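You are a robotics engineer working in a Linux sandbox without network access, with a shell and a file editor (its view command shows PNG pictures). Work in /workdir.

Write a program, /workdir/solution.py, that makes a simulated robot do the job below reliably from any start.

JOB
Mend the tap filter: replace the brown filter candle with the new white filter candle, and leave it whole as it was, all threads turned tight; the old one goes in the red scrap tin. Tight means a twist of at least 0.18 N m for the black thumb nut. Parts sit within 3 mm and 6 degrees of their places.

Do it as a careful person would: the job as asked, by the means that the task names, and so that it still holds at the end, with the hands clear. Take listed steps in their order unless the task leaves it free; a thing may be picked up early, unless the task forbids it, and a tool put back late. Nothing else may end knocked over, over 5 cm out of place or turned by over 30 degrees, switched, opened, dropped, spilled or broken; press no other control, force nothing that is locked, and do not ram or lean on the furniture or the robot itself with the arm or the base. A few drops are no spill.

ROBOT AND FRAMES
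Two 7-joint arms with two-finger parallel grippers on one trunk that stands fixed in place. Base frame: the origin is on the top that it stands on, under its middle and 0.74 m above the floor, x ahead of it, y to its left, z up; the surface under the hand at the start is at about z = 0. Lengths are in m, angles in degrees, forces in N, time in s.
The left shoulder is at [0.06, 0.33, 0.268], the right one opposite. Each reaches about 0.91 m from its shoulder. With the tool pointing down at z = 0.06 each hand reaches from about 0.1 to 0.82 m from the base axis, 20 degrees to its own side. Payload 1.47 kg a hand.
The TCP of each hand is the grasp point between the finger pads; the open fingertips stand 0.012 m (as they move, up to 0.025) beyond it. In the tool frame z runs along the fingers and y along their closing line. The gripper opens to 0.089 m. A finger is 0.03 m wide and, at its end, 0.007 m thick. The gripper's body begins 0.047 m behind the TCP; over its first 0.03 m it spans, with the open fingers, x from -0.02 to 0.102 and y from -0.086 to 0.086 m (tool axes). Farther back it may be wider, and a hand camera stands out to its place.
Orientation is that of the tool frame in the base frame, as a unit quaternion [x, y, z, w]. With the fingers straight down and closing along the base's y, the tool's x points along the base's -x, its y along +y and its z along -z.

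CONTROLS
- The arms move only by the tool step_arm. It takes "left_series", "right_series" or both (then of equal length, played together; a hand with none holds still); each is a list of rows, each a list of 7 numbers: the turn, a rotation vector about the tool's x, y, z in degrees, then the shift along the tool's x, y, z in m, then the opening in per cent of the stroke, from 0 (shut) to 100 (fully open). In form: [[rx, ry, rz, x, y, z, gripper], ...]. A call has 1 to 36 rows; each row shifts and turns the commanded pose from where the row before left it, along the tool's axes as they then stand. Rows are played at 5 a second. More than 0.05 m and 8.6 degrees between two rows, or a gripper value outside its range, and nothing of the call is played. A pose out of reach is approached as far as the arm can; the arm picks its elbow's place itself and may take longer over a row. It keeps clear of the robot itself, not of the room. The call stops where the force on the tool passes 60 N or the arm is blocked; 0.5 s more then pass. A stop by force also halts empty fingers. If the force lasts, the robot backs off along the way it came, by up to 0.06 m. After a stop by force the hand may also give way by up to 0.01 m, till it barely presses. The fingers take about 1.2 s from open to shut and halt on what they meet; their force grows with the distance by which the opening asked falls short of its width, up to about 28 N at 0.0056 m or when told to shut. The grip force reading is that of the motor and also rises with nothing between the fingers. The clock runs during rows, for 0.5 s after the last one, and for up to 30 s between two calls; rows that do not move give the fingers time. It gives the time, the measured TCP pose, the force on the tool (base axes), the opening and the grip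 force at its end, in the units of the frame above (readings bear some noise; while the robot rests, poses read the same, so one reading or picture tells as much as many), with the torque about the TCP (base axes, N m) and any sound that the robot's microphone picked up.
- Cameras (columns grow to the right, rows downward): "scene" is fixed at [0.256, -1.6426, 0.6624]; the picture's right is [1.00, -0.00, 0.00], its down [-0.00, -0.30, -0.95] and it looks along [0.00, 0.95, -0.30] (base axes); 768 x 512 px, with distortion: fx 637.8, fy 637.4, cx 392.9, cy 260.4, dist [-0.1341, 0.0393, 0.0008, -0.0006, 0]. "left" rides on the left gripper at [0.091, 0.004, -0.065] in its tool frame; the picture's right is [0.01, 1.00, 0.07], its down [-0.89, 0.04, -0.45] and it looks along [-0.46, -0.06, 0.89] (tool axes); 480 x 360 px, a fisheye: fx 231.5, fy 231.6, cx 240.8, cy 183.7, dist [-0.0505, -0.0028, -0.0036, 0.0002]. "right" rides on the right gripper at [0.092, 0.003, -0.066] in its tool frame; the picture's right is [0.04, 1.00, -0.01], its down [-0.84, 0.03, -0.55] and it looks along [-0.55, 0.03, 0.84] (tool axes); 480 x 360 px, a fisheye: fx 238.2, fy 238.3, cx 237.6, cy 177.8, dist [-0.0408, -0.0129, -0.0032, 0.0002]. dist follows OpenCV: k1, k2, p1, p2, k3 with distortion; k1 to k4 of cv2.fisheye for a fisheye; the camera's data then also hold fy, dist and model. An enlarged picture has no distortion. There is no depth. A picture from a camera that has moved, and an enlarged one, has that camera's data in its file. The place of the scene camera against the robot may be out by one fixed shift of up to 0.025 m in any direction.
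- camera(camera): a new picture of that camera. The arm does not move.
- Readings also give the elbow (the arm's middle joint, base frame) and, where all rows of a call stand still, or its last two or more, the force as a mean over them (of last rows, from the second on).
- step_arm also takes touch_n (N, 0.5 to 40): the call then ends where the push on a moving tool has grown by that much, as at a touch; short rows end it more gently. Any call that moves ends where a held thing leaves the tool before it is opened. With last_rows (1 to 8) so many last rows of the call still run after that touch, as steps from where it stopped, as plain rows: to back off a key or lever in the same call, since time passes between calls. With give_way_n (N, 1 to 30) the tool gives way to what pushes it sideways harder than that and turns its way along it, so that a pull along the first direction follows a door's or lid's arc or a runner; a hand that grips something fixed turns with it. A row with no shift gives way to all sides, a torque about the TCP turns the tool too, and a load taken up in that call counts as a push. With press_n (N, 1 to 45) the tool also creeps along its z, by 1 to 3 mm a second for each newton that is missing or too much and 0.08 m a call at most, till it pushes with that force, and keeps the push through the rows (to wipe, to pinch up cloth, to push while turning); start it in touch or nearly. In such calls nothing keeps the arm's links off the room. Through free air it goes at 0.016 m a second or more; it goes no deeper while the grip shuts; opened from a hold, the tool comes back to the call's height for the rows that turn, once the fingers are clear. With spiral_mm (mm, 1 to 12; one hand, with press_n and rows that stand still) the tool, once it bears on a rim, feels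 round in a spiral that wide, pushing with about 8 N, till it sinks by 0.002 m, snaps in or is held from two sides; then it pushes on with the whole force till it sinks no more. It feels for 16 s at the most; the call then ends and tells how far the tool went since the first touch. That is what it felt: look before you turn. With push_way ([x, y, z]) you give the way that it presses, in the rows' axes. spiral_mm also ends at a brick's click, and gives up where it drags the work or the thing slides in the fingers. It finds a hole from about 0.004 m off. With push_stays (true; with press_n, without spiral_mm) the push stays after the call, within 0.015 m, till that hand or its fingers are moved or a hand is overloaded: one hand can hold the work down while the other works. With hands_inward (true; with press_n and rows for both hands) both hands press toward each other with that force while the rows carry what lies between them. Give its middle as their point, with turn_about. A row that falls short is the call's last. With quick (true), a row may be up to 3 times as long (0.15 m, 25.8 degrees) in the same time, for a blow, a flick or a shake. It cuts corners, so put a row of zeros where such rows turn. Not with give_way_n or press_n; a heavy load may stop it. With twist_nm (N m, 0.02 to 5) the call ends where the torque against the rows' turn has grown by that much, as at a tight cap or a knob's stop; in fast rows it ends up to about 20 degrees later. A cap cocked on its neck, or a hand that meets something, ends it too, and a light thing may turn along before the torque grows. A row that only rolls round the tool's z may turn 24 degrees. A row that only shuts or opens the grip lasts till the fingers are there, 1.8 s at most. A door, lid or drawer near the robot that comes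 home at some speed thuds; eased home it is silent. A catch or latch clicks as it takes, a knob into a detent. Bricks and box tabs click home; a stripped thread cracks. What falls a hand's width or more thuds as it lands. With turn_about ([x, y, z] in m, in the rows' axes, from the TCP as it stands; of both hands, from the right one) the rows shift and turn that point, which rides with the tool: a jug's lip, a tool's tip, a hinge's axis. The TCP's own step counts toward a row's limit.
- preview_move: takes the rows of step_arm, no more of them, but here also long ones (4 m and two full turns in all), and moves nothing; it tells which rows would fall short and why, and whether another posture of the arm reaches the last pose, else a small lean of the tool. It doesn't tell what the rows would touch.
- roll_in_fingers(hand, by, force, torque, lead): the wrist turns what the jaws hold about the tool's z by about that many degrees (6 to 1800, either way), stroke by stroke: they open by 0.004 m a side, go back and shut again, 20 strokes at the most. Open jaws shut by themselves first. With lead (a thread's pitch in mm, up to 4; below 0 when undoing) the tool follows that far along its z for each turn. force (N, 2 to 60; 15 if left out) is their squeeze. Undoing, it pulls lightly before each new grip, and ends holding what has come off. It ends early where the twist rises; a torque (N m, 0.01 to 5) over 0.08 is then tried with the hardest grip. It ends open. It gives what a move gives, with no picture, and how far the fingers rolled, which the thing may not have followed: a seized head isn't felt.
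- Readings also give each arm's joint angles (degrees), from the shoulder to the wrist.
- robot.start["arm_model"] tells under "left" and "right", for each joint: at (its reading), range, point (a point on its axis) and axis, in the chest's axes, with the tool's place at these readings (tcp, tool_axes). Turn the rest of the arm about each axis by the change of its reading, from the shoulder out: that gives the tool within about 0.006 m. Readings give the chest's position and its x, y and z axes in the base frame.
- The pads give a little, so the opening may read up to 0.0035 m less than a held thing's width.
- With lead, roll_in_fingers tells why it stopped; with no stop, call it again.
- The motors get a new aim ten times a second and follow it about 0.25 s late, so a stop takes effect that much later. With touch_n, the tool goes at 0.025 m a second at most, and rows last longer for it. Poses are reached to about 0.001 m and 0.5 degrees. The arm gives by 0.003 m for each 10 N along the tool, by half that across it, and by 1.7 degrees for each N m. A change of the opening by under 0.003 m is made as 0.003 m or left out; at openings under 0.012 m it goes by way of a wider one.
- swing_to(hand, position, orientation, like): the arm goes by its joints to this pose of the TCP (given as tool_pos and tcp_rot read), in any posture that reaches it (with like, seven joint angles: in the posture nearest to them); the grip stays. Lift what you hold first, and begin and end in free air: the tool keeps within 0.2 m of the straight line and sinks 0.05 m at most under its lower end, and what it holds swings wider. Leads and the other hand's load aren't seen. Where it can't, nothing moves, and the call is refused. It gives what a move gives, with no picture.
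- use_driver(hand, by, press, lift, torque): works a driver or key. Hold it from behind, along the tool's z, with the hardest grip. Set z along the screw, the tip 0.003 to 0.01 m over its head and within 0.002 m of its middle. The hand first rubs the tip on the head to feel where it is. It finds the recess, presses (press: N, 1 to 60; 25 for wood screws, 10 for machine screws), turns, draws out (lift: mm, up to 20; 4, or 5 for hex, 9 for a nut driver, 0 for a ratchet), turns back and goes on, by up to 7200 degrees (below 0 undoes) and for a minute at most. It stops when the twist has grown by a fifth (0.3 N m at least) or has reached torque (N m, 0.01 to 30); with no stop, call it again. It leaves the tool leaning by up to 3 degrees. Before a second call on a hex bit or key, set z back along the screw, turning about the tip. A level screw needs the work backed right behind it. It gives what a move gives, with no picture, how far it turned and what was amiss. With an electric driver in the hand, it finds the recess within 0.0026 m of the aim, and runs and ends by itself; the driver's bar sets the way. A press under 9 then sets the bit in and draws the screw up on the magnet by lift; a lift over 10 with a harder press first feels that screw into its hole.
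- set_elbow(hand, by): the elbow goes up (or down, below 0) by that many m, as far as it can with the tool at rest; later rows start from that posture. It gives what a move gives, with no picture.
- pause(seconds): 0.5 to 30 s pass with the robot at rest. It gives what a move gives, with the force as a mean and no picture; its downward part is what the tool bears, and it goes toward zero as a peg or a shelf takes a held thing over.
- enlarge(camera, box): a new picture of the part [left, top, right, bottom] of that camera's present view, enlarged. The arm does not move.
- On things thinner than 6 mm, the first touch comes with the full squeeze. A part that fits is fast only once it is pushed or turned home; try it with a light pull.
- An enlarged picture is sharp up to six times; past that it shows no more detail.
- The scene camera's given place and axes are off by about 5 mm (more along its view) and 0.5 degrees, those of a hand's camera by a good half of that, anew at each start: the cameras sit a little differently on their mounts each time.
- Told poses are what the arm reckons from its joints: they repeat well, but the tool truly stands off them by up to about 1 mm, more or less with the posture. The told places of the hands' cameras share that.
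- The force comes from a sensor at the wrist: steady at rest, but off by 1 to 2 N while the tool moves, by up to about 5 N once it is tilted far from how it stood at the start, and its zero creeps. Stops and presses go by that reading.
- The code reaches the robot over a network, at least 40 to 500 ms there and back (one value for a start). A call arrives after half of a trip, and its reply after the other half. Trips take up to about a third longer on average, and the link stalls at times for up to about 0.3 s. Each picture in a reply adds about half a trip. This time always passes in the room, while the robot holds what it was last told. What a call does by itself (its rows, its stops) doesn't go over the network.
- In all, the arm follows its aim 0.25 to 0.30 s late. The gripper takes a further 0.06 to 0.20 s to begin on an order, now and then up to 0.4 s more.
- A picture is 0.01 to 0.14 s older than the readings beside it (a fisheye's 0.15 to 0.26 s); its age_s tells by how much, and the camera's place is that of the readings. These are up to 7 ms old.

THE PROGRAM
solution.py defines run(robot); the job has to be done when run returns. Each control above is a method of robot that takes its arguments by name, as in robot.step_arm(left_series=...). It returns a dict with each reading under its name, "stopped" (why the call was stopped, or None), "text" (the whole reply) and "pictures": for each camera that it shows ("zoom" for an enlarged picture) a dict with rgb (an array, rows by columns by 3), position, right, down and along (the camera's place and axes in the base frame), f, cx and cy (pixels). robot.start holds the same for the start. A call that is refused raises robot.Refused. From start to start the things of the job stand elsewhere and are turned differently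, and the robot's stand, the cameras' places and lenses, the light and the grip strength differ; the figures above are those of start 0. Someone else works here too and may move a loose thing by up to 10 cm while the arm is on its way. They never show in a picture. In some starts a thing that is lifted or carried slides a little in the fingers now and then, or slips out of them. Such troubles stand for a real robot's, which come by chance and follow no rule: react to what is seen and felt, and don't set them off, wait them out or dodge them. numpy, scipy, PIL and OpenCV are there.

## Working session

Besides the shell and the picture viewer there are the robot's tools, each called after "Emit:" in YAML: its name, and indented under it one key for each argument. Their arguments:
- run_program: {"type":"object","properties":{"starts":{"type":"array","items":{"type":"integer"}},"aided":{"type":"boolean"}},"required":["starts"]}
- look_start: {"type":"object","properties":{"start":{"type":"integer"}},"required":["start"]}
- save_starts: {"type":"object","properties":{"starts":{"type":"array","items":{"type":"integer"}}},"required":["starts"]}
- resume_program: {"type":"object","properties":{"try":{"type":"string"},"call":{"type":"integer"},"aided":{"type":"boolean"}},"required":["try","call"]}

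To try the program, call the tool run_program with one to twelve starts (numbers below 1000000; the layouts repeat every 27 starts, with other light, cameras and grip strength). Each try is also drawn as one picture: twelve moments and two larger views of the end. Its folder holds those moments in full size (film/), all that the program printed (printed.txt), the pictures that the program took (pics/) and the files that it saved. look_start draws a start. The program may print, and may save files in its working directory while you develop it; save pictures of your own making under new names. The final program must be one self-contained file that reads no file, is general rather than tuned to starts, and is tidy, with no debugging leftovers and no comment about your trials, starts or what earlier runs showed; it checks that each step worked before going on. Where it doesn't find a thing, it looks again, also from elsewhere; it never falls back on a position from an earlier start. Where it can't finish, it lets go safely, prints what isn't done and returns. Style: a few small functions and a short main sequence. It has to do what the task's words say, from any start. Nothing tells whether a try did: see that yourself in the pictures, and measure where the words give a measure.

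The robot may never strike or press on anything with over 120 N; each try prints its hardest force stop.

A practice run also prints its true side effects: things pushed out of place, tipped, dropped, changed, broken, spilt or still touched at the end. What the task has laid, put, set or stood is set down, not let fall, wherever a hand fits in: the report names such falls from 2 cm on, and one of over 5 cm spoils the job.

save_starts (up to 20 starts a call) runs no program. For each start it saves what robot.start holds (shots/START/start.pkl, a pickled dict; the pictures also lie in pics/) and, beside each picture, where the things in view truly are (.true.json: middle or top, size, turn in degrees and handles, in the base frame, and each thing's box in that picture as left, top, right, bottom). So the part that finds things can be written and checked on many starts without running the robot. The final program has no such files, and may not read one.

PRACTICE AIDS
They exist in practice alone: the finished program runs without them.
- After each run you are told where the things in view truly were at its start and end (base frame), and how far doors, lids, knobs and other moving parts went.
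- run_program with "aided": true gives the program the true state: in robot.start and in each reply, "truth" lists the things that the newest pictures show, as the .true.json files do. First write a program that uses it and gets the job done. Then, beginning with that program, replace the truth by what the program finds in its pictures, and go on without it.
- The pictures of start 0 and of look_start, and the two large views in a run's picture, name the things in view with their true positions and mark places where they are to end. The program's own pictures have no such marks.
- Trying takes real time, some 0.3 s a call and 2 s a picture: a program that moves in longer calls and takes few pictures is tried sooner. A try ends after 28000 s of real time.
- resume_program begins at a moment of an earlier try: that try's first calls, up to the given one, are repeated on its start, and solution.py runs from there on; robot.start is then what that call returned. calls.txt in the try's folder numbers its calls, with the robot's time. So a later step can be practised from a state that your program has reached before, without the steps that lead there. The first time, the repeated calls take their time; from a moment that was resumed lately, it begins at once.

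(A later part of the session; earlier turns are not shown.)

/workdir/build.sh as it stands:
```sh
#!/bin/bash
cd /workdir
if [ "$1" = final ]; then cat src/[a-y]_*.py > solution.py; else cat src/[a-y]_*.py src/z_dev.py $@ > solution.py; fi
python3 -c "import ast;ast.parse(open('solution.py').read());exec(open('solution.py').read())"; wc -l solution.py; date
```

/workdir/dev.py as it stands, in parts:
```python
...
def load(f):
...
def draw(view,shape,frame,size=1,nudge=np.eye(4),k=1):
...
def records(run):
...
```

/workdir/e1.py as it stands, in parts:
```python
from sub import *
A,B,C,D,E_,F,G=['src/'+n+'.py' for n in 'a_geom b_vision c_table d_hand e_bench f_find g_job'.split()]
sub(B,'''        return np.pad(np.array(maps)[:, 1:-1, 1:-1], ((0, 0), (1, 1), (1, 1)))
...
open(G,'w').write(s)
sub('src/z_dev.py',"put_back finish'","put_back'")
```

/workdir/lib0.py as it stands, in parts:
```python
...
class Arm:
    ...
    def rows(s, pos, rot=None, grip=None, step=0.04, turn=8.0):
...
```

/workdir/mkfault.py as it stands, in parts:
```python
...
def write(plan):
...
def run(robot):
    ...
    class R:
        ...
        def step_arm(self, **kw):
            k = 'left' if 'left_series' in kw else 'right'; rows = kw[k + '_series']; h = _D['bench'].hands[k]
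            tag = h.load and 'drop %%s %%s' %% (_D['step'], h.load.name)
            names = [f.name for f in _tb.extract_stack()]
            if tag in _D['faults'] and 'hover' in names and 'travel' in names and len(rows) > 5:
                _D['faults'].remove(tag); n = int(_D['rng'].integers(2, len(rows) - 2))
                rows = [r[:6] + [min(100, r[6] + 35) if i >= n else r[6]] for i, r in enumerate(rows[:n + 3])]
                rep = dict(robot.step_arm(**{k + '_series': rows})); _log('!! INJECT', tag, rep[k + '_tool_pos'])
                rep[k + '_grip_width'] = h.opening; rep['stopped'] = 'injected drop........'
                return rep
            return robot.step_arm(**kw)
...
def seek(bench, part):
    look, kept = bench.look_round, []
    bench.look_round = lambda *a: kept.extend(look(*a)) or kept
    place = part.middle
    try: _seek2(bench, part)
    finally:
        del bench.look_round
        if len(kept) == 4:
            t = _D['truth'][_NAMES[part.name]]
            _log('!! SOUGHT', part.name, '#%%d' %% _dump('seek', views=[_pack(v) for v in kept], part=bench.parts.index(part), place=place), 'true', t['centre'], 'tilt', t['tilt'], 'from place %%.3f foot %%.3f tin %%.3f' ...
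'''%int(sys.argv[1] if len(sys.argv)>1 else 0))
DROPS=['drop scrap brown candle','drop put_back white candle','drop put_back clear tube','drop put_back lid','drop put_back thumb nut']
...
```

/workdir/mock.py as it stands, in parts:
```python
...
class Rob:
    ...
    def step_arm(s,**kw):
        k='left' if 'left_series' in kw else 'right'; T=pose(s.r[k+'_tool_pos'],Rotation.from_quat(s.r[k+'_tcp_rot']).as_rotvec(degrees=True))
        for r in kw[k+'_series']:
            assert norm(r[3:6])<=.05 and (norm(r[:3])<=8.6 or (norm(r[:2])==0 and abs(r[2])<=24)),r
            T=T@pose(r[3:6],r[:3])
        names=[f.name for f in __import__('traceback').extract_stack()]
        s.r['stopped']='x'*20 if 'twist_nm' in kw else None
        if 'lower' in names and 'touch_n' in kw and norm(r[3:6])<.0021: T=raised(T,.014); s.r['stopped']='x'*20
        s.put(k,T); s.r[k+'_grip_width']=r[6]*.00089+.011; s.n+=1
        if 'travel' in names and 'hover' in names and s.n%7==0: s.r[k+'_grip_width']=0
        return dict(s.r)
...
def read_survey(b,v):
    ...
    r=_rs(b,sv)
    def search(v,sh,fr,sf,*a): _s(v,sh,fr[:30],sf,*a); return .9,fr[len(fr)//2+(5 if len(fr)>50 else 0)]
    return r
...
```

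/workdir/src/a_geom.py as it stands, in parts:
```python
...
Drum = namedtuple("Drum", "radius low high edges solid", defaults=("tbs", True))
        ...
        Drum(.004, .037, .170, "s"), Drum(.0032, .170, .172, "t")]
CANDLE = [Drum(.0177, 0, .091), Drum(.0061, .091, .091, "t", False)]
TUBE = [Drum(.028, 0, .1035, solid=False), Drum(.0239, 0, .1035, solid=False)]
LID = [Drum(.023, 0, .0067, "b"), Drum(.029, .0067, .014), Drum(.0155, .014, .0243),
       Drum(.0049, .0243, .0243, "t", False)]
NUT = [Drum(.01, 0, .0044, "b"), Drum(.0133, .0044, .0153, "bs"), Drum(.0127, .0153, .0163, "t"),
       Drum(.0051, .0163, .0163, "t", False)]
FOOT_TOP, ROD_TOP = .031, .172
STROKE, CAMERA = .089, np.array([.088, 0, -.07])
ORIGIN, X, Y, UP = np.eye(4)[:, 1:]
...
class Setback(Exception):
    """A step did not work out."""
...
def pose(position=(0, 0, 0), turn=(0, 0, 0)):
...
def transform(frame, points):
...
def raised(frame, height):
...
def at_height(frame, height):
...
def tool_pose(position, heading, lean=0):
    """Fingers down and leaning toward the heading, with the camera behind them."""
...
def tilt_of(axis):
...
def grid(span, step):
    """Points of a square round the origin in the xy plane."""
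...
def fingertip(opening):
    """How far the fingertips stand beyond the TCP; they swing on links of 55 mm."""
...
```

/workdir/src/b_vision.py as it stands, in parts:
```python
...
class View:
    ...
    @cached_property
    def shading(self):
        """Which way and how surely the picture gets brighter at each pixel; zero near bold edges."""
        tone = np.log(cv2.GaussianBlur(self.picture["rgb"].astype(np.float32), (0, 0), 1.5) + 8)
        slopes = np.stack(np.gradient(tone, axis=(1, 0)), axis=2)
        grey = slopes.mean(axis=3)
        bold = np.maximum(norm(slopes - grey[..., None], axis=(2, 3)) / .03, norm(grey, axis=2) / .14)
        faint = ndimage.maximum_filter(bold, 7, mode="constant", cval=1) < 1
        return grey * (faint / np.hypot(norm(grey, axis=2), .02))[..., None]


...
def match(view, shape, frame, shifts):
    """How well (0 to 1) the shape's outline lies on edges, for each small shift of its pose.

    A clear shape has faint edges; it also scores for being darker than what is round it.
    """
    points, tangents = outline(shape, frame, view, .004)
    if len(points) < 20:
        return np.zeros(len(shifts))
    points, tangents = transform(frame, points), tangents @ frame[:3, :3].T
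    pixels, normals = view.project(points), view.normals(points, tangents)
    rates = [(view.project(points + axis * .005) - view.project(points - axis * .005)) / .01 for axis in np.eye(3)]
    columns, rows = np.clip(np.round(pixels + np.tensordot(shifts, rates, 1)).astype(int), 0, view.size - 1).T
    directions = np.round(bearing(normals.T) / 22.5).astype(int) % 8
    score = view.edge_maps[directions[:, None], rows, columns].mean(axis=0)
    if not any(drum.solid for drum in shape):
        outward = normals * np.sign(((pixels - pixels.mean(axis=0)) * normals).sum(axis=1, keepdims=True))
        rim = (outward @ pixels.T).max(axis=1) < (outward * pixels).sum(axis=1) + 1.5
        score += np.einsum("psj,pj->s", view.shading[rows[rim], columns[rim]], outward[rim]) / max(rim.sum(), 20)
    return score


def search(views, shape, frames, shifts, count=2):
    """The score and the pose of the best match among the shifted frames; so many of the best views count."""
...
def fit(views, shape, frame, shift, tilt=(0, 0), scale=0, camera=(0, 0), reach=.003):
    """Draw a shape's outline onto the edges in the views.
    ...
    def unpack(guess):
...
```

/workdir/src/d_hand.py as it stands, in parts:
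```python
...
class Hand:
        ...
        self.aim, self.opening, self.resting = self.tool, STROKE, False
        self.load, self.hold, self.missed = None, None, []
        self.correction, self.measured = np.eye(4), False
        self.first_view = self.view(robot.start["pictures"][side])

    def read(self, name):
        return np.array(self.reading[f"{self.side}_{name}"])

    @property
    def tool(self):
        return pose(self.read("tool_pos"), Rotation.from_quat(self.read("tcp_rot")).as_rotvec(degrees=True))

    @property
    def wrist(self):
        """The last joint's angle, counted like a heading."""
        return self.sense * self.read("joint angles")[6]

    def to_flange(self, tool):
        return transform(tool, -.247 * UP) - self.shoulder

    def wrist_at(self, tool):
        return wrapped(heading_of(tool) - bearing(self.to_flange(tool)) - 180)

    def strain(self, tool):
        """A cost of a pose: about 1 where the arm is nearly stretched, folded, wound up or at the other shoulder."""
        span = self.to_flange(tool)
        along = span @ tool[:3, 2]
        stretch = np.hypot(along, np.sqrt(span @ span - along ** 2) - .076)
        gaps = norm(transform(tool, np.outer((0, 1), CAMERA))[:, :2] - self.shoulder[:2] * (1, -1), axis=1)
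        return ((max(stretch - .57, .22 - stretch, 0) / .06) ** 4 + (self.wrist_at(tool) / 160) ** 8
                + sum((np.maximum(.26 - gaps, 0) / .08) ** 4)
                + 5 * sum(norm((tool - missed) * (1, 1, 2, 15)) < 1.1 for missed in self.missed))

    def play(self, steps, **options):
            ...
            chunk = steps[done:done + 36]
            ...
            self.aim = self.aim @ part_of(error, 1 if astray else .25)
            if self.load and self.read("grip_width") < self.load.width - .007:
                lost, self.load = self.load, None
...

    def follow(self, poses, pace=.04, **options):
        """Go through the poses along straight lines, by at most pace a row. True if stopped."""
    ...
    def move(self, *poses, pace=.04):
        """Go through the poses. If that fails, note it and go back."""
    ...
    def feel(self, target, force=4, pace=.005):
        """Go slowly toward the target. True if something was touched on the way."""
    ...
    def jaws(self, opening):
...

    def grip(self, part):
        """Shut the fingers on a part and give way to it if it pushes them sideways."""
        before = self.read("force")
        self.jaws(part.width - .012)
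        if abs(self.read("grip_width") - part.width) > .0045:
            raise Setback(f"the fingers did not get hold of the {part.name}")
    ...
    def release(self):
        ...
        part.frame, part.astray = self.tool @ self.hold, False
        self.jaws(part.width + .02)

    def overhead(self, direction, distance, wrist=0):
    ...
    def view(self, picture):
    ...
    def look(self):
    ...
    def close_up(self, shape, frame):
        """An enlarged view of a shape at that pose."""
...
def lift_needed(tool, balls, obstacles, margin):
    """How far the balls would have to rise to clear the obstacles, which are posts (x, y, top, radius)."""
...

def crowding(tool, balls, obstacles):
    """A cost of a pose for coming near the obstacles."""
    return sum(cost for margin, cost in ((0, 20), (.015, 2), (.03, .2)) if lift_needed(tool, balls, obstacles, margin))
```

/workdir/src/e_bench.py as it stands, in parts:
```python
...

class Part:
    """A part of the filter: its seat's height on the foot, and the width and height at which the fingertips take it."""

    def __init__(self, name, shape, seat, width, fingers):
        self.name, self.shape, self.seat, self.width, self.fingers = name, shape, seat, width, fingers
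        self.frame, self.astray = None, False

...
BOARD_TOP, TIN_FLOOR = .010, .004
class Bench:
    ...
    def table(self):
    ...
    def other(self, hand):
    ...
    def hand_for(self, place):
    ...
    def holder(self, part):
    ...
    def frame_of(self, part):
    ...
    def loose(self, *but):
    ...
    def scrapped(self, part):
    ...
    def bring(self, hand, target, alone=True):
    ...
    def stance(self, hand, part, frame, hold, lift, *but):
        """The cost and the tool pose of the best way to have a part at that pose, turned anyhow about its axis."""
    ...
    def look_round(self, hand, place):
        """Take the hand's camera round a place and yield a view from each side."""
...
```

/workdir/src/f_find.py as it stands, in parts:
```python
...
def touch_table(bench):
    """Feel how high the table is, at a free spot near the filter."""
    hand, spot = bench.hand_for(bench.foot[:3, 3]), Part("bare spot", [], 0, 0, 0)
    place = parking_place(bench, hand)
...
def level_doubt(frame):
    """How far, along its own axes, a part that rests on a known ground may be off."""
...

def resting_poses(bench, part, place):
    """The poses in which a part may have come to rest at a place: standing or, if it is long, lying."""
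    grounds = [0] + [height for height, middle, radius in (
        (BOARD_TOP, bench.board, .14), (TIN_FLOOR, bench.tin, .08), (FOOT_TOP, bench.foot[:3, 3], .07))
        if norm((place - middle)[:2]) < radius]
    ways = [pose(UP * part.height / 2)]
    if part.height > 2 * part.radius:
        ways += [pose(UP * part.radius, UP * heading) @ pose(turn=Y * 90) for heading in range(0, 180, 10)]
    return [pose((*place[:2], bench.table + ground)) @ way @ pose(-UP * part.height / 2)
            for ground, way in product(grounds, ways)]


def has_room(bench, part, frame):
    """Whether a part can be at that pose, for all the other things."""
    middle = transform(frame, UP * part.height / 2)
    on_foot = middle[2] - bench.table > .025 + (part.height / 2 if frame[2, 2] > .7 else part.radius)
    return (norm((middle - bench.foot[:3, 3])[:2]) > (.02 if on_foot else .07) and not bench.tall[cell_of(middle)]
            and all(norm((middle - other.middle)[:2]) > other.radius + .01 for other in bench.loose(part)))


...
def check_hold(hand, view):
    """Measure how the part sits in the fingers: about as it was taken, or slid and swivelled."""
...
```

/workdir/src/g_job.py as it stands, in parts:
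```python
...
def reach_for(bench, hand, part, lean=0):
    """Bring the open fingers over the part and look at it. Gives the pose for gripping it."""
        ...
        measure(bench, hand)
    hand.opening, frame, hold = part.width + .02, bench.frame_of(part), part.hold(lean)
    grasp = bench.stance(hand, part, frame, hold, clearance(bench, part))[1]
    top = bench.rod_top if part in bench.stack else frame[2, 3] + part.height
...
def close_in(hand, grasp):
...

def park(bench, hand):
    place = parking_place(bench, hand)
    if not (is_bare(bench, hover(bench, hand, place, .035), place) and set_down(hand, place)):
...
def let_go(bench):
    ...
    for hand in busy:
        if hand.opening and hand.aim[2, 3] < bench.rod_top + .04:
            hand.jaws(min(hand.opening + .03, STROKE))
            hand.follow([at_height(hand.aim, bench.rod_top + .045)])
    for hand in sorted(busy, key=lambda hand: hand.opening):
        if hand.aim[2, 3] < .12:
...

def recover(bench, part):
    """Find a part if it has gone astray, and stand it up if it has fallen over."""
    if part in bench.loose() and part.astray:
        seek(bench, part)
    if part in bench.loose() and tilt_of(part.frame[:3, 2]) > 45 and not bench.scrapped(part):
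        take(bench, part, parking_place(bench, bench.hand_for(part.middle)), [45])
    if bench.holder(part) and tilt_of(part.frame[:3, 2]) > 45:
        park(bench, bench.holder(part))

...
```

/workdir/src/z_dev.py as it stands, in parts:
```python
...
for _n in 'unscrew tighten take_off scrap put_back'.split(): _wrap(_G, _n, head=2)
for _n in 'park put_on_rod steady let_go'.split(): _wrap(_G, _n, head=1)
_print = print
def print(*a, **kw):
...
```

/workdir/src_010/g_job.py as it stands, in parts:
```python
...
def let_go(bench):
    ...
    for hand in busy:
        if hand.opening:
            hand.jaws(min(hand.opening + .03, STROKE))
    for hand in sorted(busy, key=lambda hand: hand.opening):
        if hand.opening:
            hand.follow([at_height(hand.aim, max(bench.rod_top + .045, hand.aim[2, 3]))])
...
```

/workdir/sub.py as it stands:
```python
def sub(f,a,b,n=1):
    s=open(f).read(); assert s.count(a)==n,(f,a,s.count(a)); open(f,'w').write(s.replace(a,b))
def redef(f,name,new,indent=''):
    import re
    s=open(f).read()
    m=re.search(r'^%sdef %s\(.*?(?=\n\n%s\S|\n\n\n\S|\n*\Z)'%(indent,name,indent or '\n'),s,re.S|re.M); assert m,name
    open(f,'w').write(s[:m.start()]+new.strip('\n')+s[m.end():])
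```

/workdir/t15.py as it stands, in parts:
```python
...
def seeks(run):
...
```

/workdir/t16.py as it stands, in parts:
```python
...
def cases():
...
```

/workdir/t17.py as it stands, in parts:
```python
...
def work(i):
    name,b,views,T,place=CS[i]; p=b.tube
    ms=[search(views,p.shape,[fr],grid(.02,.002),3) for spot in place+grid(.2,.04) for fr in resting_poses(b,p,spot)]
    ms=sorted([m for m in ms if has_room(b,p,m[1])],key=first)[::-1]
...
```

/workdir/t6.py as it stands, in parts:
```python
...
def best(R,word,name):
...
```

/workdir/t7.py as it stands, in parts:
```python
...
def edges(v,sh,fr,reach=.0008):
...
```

```bash
cd /workdir && cat > t19.py <<'E'
from t15 import *
ims=[]
for s in (20,26,9):
    R=records(f'011_start{s}'); r=[r for r in R if r['kind']=='fit' and 'locate' in (r['ctx'] or '') and 'lid' in r['ctx']][-1]
    v=unpack(r['views'][0]); sh=[Drum(*d) for d in r['shape']]; f=r['result'][0]@pose(UP*.024,Y*180)
    g=fit([v],sh,f,level_doubt(f)); print(r['result'][3],g.support)
    ims+=[cv2.resize(draw(v,sh,g.frame),(400,400))]
    r,b,p,views,T=list(seeks(f'011_start{s}'))[-1]
    for fr in (pose(np.array(T['centre'])-UP*p.height/2),pose(np.array(T['centre'])+UP*p.height/2,Y*180)):
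        sc,fr=search(views,p.shape,[fr],grid(.004,.002),3); print('  wide',sc,fit(views,p.shape,fr,level_doubt(fr),tilt=(3,3),reach=.004).support)
cv2.imwrite('v/a.png',np.hstack(ims))
E
python3 t19.py
```

```text
0.5498392282958199 0.793233082706767
  wide 0.6445496682380377 0.6139646869983949
  wide 0.8666420872411966 0.8101503759398496
0.5537974683544303 0.8074074074074075
  wide 0.6351765609986957 0.6427432216905901
  wide 0.8651827987280057 0.8091247672253259
0.48881789137380194 0.7368421052631579
  wide 0.6376679365368468 0.6412520064205457
  wide 0.8532270956726394 0.8073654390934845
```

View /workdir/v/a.png

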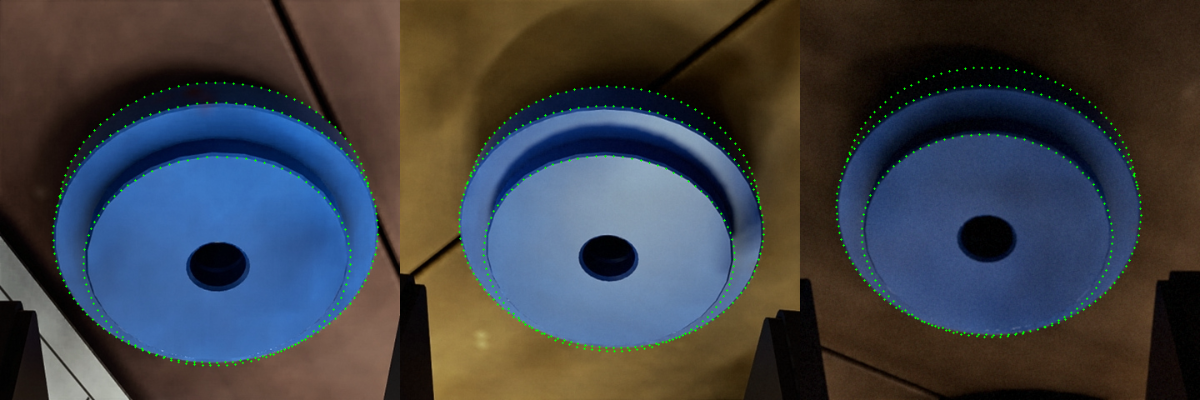

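```bash
cd /workdir && cp -r src src_011 && cat > e2.py <<'E'
from sub import *
A,B,C,D,E_,F,G=['src/'+n+'.py' for n in 'a_geom b_vision c_table d_hand e_bench f_find g_job'.split()]
sub(A,'Drum(.0061, .091, .091, "t", False)','Drum(.0061, 0, .091, "tb", False)')
sub(A,'Drum(.0049, .0243, .0243, "t", False)','Drum(.0049, 0, .0243, "tb", False)')
sub(A,'Drum(.0051, .0163, .0163, "t", False)','Drum(.0051, 0, .0163, "tb", False)')
redef(B,'shading','''
    def shading(self):
        """Gradients of brightness and of two tints, rows x columns x 2 x 3, up to length 1; zero at bold edges."""
        tone = np.log(cv2.GaussianBlur(self.picture["rgb"].astype(np.float32), (0, 0), 1.8) + 8)
        slopes = np.stack(np.gradient(tone, axis=(1, 0)), axis=2) @ [(.33, 2.1, 1.2), (.33, 0, -2.4), (.33, -2.1, 1.2)]
        steepness = norm(slopes, axis=(2, 3))
        faint = ndimage.maximum_filter(steepness, 5, mode="constant", cval=1) < .17
        return (slopes * (faint / np.hypot(steepness, .02))[..., None, None]).astype(np.float32)
''','    ')
sub(B,'''        score += np.einsum("psj,pj->s", view.shading[rows[rim], columns[rim]], outward[rim]) / max(rim.sum(), 20)
''','''        step = np.tensordot(outward[rim], view.shading[rows[rim], columns[rim]], ((0, 1), (0, 2))) / max(rim.sum(), 20)
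        score += step[:, 0] + norm(step[:, 1:], axis=1)
''')
sub(B,"it also scores for being darker than what is round it.","it also scores for darkening and tinting what is behind it.")
# hand
sub(D,'self.read("grip_width") < self.load.width - .007','self.read("grip_width") < self.opening + .005')
sub(D,'''    def grip(self, part):''','''    def grip(self, part, lean=0):''')
sub(D,'''        self.jaws(part.width - .012)
        if abs(self.read("grip_width") - part.width) > .0045:''','''        self.jaws(part.span(lean) - .012)
        if abs(self.read("grip_width") - part.span(lean)) > .0045:''')
sub(D,"        self.jaws(part.width + .02)\n","        self.jaws(self.opening + .032)\n")
# part
redef(E_,'hold','''
    @property
    def fallen(self):
        return self.frame is not None and tilt_of(self.frame[:3, 2]) > 45

    def span(self, lean):
        return self.width if lean < 90 else 2 * self.radius - .0005

    def hold(self, lean=0):
        """Its pose in the tool when it is taken with the fingers leaning that much from its axis.

        Taken from the side (90) or from below (180), it is left free above its waist.
        """
        height, beyond = {90: (self.height * WAIST - .015, .008),
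                          180: (self.height * WAIST, 0)}.get(lean, (self.fingers + .004, .004))
        return inv(tool_pose(UP * height, 0, lean) @ pose(UP * (beyond - fingertip(self.span(lean)))))
''','    ')
sub(E_,"class Part:\n","WAIST = .55\n\n\nclass Part:\n")
# seek
redef(F,'resting_poses','''
def resting_poses(bench, part, place):
    """The poses in which a part may have come to rest at a place: on an end, on its side, or propped on an edge."""
    grounds = [0] + [height for height, middle, radius in (
        (BOARD_TOP, bench.board, .14), (TIN_FLOOR, bench.tin, .08), (FOOT_TOP, bench.foot[:3, 3], .07))
        if norm((place - middle)[:2]) < radius]
    level, propped = ((0, 90), (70,)) if part.height > 2 * part.radius else ((0, 90, 180), (25, 155))
    ways = list(product(grounds, level))
    if any(norm((place - middle)[:2]) < .13 for middle in (bench.tin, bench.foot[:3, 3])):
        ways += product([0], propped)
    for ground, tilt in ways:
        tilted = pose(turn=Y * tilt) @ pose(-UP * part.height / 2)
        height = bench.table + ground + abs(tilted[2, :3]) @ (part.radius, 0, part.height / 2)
        for heading in range(0, 360, 24 if tilt == 90 else 15) if tilt % 180 else [0]:
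            yield pose((*place[:2], height), UP * heading) @ tilted
''')
redef(F,'seek','''
def likeliest_pose(bench, part, views, place):
    """The pose near a place, or down on the rod, in which the views show a part best."""
    matches = [search(views, part.shape, [frame], grid(.02, .002), 3)
               for spot in place + grid(.16, .04) for frame in resting_poses(bench, part, spot)]
    frames = [frame for _, frame in sorted(matches, key=first) if has_room(bench, part, frame)][-20:]
    if not frames or all(other.seat != part.seat for other in bench.stack):
        frames.append(raised(bench.foot, part.seat))
    fits = [fit(views, part.shape, frame, level_doubt(frame), tilt=(3, 3), reach=.004) for frame in frames]
    return max(fits, key=lambda found: found.support + search(views, part.shape, [found.frame], grid(.001, .001), 3)[0]).frame


def seek(bench, part):
    """Look round for a part that has fallen or been moved, then see from close by which way up it is."""
    place = transform(pose(part.middle, UP * 137 * part.searches), X * .15 * bool(part.searches))
    hand, part.searches = bench.hand_for(place), part.searches + 1
    frame = likeliest_pose(bench, part, list(bench.look_round(hand, place)), place)
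    views = [hand.close_up(part.shape, frame) for _ in bench.look_round(hand, transform(frame, UP * part.height / 2))]
    ends = sorted((frame, frame @ pose(UP * part.height, Y * 180)),
                  key=lambda end: norm((end - part.frame)[:2, 3]) - round(end[2, 2]))
    likely, reversed_ = (fit(views, part.shape, end, level_doubt(end), tilt=(3, 3)) for end in ends)
    found = reversed_ if reversed_.support > likely.support + .05 else likely
    if found.support < .34:
        raise Setback(f"the {part.name} was not found")
    part.frame, part.astray, part.searches = found.frame, False, 0
    if norm((part.middle - bench.foot[:3, 3])[:2]) < .008 and not part.fallen:
        bench.stack.append(part)
    elif tilt_of(part.frame[:3, 2]) < 5:
        part.frame = pose(part.frame[:3, 3])
''')
sub(E_,"self.frame, self.astray = None, False","self.frame, self.astray, self.searches = None, False, 0")
# handling
sub(G,"hand.opening, frame, hold = part.width + .02,","hand.opening, frame, hold = part.span(lean) + .02,")
redef(G,'take','''
def take(bench, part, goal=None, leans=(0,)):
    """Pick up a part with the hand and the hold that suit both its place and its goal. Gives the hand."""
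    if bench.holder(part):
        return bench.holder(part)
    options, lift = [], clearance(bench, bench.frame_of(part)[:3, 3])
    for hand, lean in product(bench.hands.values(), leans):
        cost = bench.stance(hand, part, bench.frame_of(part), part.hold(lean), lift)[0]
        if goal is not None:
            cost += bench.stance(hand, part, pose(goal), part.hold(lean), clearance(bench, goal) + .01, "rod")[0]
        options.append((cost + abs(lean) / 60 + .2 * hand.resting - .2 * hand.measured, hand, lean))
    _, hand, lean = min(options, key=first)
    grasp = reach_for(bench, hand, part, lean)
    part.frame, part.astray, hand.opening = bench.frame_of(part), True, part.span(lean) + .012
    close_in(hand, grasp)
    hand.grip(part, lean)
    hand.load, hand.hold = part, part.hold(lean)
    if part in bench.stack:
        bench.stack.remove(part)
    hand.move(raised(hand.aim, .003), raised(hand.aim, lift), pace=.012)
    return hand
''')
redef(G,'clearance','''
def clearance(bench, place):
    """How far a part at that place has to rise to come off the rod, or else off its peg or the table."""
    return bench.rod_top - place[2] + .016 if norm((place - bench.foot[:3, 3])[:2]) < .01 else .035
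''')
sub(G,"def park(bench, hand):\n",'''def hand_over(bench, giver):
    """Pass a part that was picked up fallen to the other hand, which takes it by its top. Gives that hand."""
    part, taker = giver.load, bench.other(giver)
    hold = pose(UP * max(part.height * WAIST + .002 - part.fingers, 0)) @ part.hold()
    bench.bring(giver, tool_pose((.32, 0, .35), 90 * taker.sense, -90) @ hold @ inv(giver.hold))
    check_hold(giver, giver.look())
    taker.opening, held = part.width + .02, giver.tool @ giver.hold
    bench.bring(taker, held @ inv(hold) @ pose(UP * -.08), alone=False)
    taker.feel(held @ inv(hold), 6)
    try:
        taker.grip(part)
        giver.release()
        taker.load, taker.hold, part.astray = part, inv(taker.tool) @ held, True
    finally:
        if not taker.load:
            taker.jaws(part.width + .02)
        taker.move(taker.aim @ pose(UP * -.15), pace=.03)
    return taker


def park(bench, hand):
    if hand.hold[2, 2] > -.5:
        hand = hand_over(bench, hand)
''')
redef(G,'recover','''
def recover(bench, part):
    """Find a part if it has gone astray, and stand it up if it has fallen over."""
    if part in bench.loose() and part.astray:
        seek(bench, part)
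    if part.fallen and not bench.scrapped(part):
        park(bench, take(bench, part, leans=[90 * round(tilt_of(part.frame[:3, 2]) / 90)]))
''')
sub(D,"norm((tool - missed) * (1, 1, 2, 15)) < 1.1","norm((tool - missed)[:2] * (1, 1, 2, 15)) < 1.1")
redef(D,'crowding','''
def crowding(tool, balls, obstacles):
    """A cost of a pose for coming near the obstacles; tall ones count more."""
    lifts = np.array([lift_needed(tool, balls, obstacles, margin) for margin in (0, .015, .03)])
    return ((lifts > 0) + 3 * np.minimum(lifts, .3)) @ (20, 2, .2)
''')
sub('src/z_dev.py',"'park put_on_rod","'hand_over park put_on_rod")
sub('mkfault.py',"if len(kept) == 4:","if len(kept) >= 4:")
sub('mkfault.py',"bench.look_round = lambda *a: kept.extend(look(*a)) or kept","bench.look_round = lambda *a: (kept.append(v) or v for v in look(*a))")
sub('mkfault.py',"for v in kept], part","for v in kept[:4]], part")
E
python3 e2.py; cat > t20.py <<'E'
from t16 import *
from multiprocessing import Pool
CS=cases()
def work(i):
    name,b,views,T,place=CS[i]; p=b.tube; t=time.time(); L=[]
    import dev; f0=dev.fit
    def spy(*a,**k): r=f0(*a,**k); L.append((norm(transform(r.frame,UP*p.height/2)-T['centre']),r.support+search(views,p.shape,[r.frame],grid(.001,.001),3)[0])); return r
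    dev.fit=spy; f=likeliest_pose(b,p,views,place); dev.fit=f0; L=np.array(L)
    return f"{name} {mm(transform(f,UP*p.height/2)-T['centre'])} tilt {tilt_of(f[:3,2]):.0f}/{T['tilt']} n_true {(L[:,0]<.015).sum()} {L[L[:,0]<.015,1].max(initial=0):.2f}/{L[L[:,0]>.035,1].max(initial=0):.2f} {time.time()-t:.0f}s"
if __name__=='__main__':
    cv2.setNumThreads(1); print(*Pool(2).map(work,[0,1,2,3,4,6,8,13,14,17]),sep='\n')
E
OMP_NUM_THREADS=1 timeout 570 python3 t20.py
```

```text
011_13 [-0.2 -0.1  1.7] tilt 71/108 n_true 6 1.31/1.27 47s
011_22 [-1.6 -0.1  0.4] tilt 91/90 n_true 4 1.64/1.43 48s
011_24 [-1.6 -0.1  1.3] tilt 91/90 n_true 3 1.39/1.08 41s
011_20 [-0.  -0.8 -0.4] tilt 92/90 n_true 4 1.59/1.08 46s
011_26 [-1.6 -2.6 -1.1] tilt 93/90 n_true 11 1.67/1.02 51s
011_8 [ 0.   0.6 -0.2] tilt 0/0 n_true 1 1.56/1.16 47s
010_9L [-1.1  0.8 -1.1] tilt 92/90 n_true 4 1.48/0.97 48s
010_10 [-0.1  0.7 -1.5] tilt 0/0 n_true 1 1.94/1.40 37s
010_14 [-1.2  0.9 -1.2] tilt 0/0 n_true 2 2.02/1.51 32s
009_7 [ 0.4  0.2 -0.6] tilt 0/0 n_true 2 1.86/1.21 48s
```

```bash
cd /workdir && cat > e3.py <<'E'
from sub import *
A,B,C,D,E_,F,G=['src/'+n+'.py' for n in 'a_geom b_vision c_table d_hand e_bench f_find g_job'.split()]
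sub(G,'''    try:
        taker.grip(part)
        giver.release()
        taker.load, taker.hold, part.astray = part, inv(taker.tool) @ held, True
    finally:
        if not taker.load:
            taker.jaws(part.width + .02)
        taker.move(taker.aim @ pose(UP * -.15), pace=.03)
''','''    taker.grip(part)
    giver.release()
    taker.load, taker.hold, part.astray = part, inv(taker.tool) @ held, True
    taker.move(taker.aim @ pose(UP * -.15), pace=.03)
''')
sub(G,'''        if hand.opening and hand.aim[2, 3] < bench.rod_top + .04:
            hand.jaws(min(hand.opening + .03, STROKE))
            hand.follow([at_height(hand.aim, bench.rod_top + .045)])
''','''        if hand.opening:
            hand.jaws(min(hand.opening + .03, STROKE))
            hand.follow([hand.aim @ pose(UP * -max(bench.rod_top + .045 - hand.aim[2, 3], .04))])
''')
sub(E_,"self.astray, self.searches = None, False, 0","self.astray, self.false_finds = None, False, []")
sub(F,'''UP * 137 * part.searches), X * .15 * bool(part.searches))
    hand, part.searches = bench.hand_for(place), part.searches + 1
''','''UP * 137 * len(part.false_finds)), X * .12 * bool(part.false_finds))
    hand = bench.hand_for(place)
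''')
sub(F,'''    views = [hand.close_up(part.shape, frame) for _ in bench.look_round(hand, transform(frame, UP * part.height / 2))]
''','''    middle = transform(frame, UP * part.height / 2)
    views = [hand.close_up(part.shape, frame) for _ in bench.look_round(hand, middle)]
''')
sub(F,'''    if found.support < .34:
        raise Setback(f"the {part.name} was not found")
    part.frame, part.astray, part.searches = found.frame, False, 0
''','''    if found.support < .34:
        part.false_finds.append(middle)
        raise Setback(f"the {part.name} was not found")
    part.frame, part.astray, part.false_finds = found.frame, False, []
''')
sub(F,'''            and all(norm((middle - other.middle)[:2]) > other.radius + .01 for other in bench.loose(part)))''','''            and all(norm((middle - other.middle)[:2]) > other.radius + .01 for other in bench.loose(part))
            and all(norm(middle - false_find) > .025 for false_find in part.false_finds[-2:]))''')
sub('mkfault.py',open('mkfault.py').read().split("__main__':\n")[1],"""    T=['drop take_off thumb nut','drop take_off lid']
    write({6:T+DROPS[1:],13:DROPS[2:],1:T+DROPS[3:],20:DROPS[1:],22:DROPS[2:],24:DROPS[2:],26:T+DROPS[3:],9:T+DROPS[:1]+DROPS[4:],4:T[:1]+DROPS[4:],7:T[:1]+DROPS[4:]})
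""")
sub('mkfault.py',"len(rows) > 5","len(rows) > 4")
E
python3 e3.py; python3 mkfault.py && ./build.sh src/zz_fault.py; sed -i "s/s.n%7==0/s.n%3==0/; s/return .9,fr\[len(fr)\/\/2+(5 if len(fr)>50 else 0)\]/return .9+.01*np.random.rand(),fr[len(fr)\/\/2+(5 if len(fr)>50 else 0)]/; s/_s(v,sh,fr\[:30\],sf,\*a);/a or _s(v,sh,fr[:30],sf,*a);/" mock.py; time python3 mock.py | sort | uniq -c; grep -c hand_over /tmp/m/log.txt; grep -m1 -A22 hand_over /tmp/m/log.txt | grep -v '#[0-9]' | cut -c1-80
```

```text
1359 solution.py
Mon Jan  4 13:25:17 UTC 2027
      1 CRASH ValueError('max() iterable argument is empty')
0
real	0m8.599s
user	0m8.377s
sys	0m0.328s
```

```bash
cd /workdir && grep -A60 CRASH /tmp/m/log.txt | tail -9 | cut -c1-200
```

```text
  File "/workdir/solution.py", line 564, in hold
    height, beyond = {90: (self.height * WAIST - .015, .008),
                           ^^^^^^^^^^^
  File "/workdir/solution.py", line 546, in height
    return max(drum.high for drum in self.shape)
ValueError: max() iterable argument is empty

!! CRASH ValueError('max() iterable argument is empty') c17
END real 8 s cpu 9
```

```bash
cd /workdir && sed -i 's/Part("bare spot", \[\], 0, 0, 0)/Part("bare spot", [Drum(0, 0, 0)], 0, 0, 0)/' src/f_find.py && ./build.sh src/zz_fault.py; time python3 mock.py | sort | uniq -c; grep -c hand_over /tmp/m/log.txt; grep -m1 -A22 hand_over /tmp/m/log.txt | grep -v '#[0-9]' | cut -c1-80
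```

```text
1359 solution.py
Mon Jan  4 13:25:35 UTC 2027
      1 CRASH TypeError("unsupported operand type(s) for -: 'Part' and 'float'")
0
real	0m10.142s
user	0m9.856s
sys	0m0.340s
```

```bash
cd /workdir && sed -i 's/clearance(bench, part))/clearance(bench, frame[:3, 3]))/' src/g_job.py && ./build.sh src/zz_fault.py; time python3 mock.py | sort | uniq -c; grep -c hand_over /tmp/m/log.txt; grep -m1 -A22 hand_over /tmp/m/log.txt | grep -v '#[0-9]' | cut -c1-80
```

```text
1359 solution.py
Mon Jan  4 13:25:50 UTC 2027
      1 CRASH KeyError('black thumb nut')
      1 Setback: the thumb nut left the fingers.
0
real	0m14.381s
user	0m14.106s
sys	0m0.333s
```

```bash
cd /workdir && sed -i "s/t = _D\['truth'\]\[_NAMES\[part.name\]\]/t = _D['truth'].get(_NAMES[part.name], dict(centre=[0,0,0],tilt=0))/" mkfault.py && python3 mkfault.py && ./build.sh src/zz_fault.py; time python3 mock.py | sort | uniq -c; grep -c hand_over /tmp/m/log.txt; grep -m1 -A22 hand_over /tmp/m/log.txt | grep -v '#[0-9]' | cut -c1-80
```

```text
1359 solution.py
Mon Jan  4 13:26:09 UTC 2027
      2 Setback: the brown candle left the fingers.
      4 Setback: the clear tube left the fingers.
      2 Setback: the lid left the fingers.
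      5 Setback: the thumb nut left the fingers.
8
# hand_over right hand c209 t0
   c210 t0 r step_ 32 [0.32, -0.0419, 0.3669] h-270 l0.0 F [0.0, -0.1, 0.0] Tz 0
 = check_hold right hand thumb nut hold [-6.0, 0.0, -11.5] axis [-57.3  -0. ]
   c214 t0 l swing 0 [0.34007972322376007, 0.3267303437049589, 0.3679] h-270 l0.
   c215 t0 l step_ 14 [0.32, 0.08, 0.35] h-270 l90.0 F [-0.1, 0.0, 0.1] Tz 0.0 w
   c216 t0 l step_ 17 ('touch_n', 6) [0.32, -0.0, 0.35] h-270 l90.0 F [-0.1, 0.0
   c217 t0 l step_ 1 [0.32, 0.0, 0.35] h-270 l90.0 F [-0.1, 0.0, 0.1] Tz 0.0 w 0
   c218 t0 r step_ 1 [0.32, -0.0419, 0.3669] h-270 l0.0 F [0.0, -0.1, 0.0] Tz 0.
   c219 t0 l step_ 6 [0.32, 0.15, 0.35] h-270 l90.0 F [-0.1, 0.0, 0.1] Tz 0.0 w 
   c220 t0 r swing 0 [0.27010000000000006, -0.6936306695894643, 0.3679] h-240 l0
   c221 t0 l step_ 19 [0.405, -0.1149, 0.0659] h-255 l0.0 F [-0.1, 0.0, 0.1] Tz 
real	1m17.803s
user	1m16.243s
sys	0m1.162s
```

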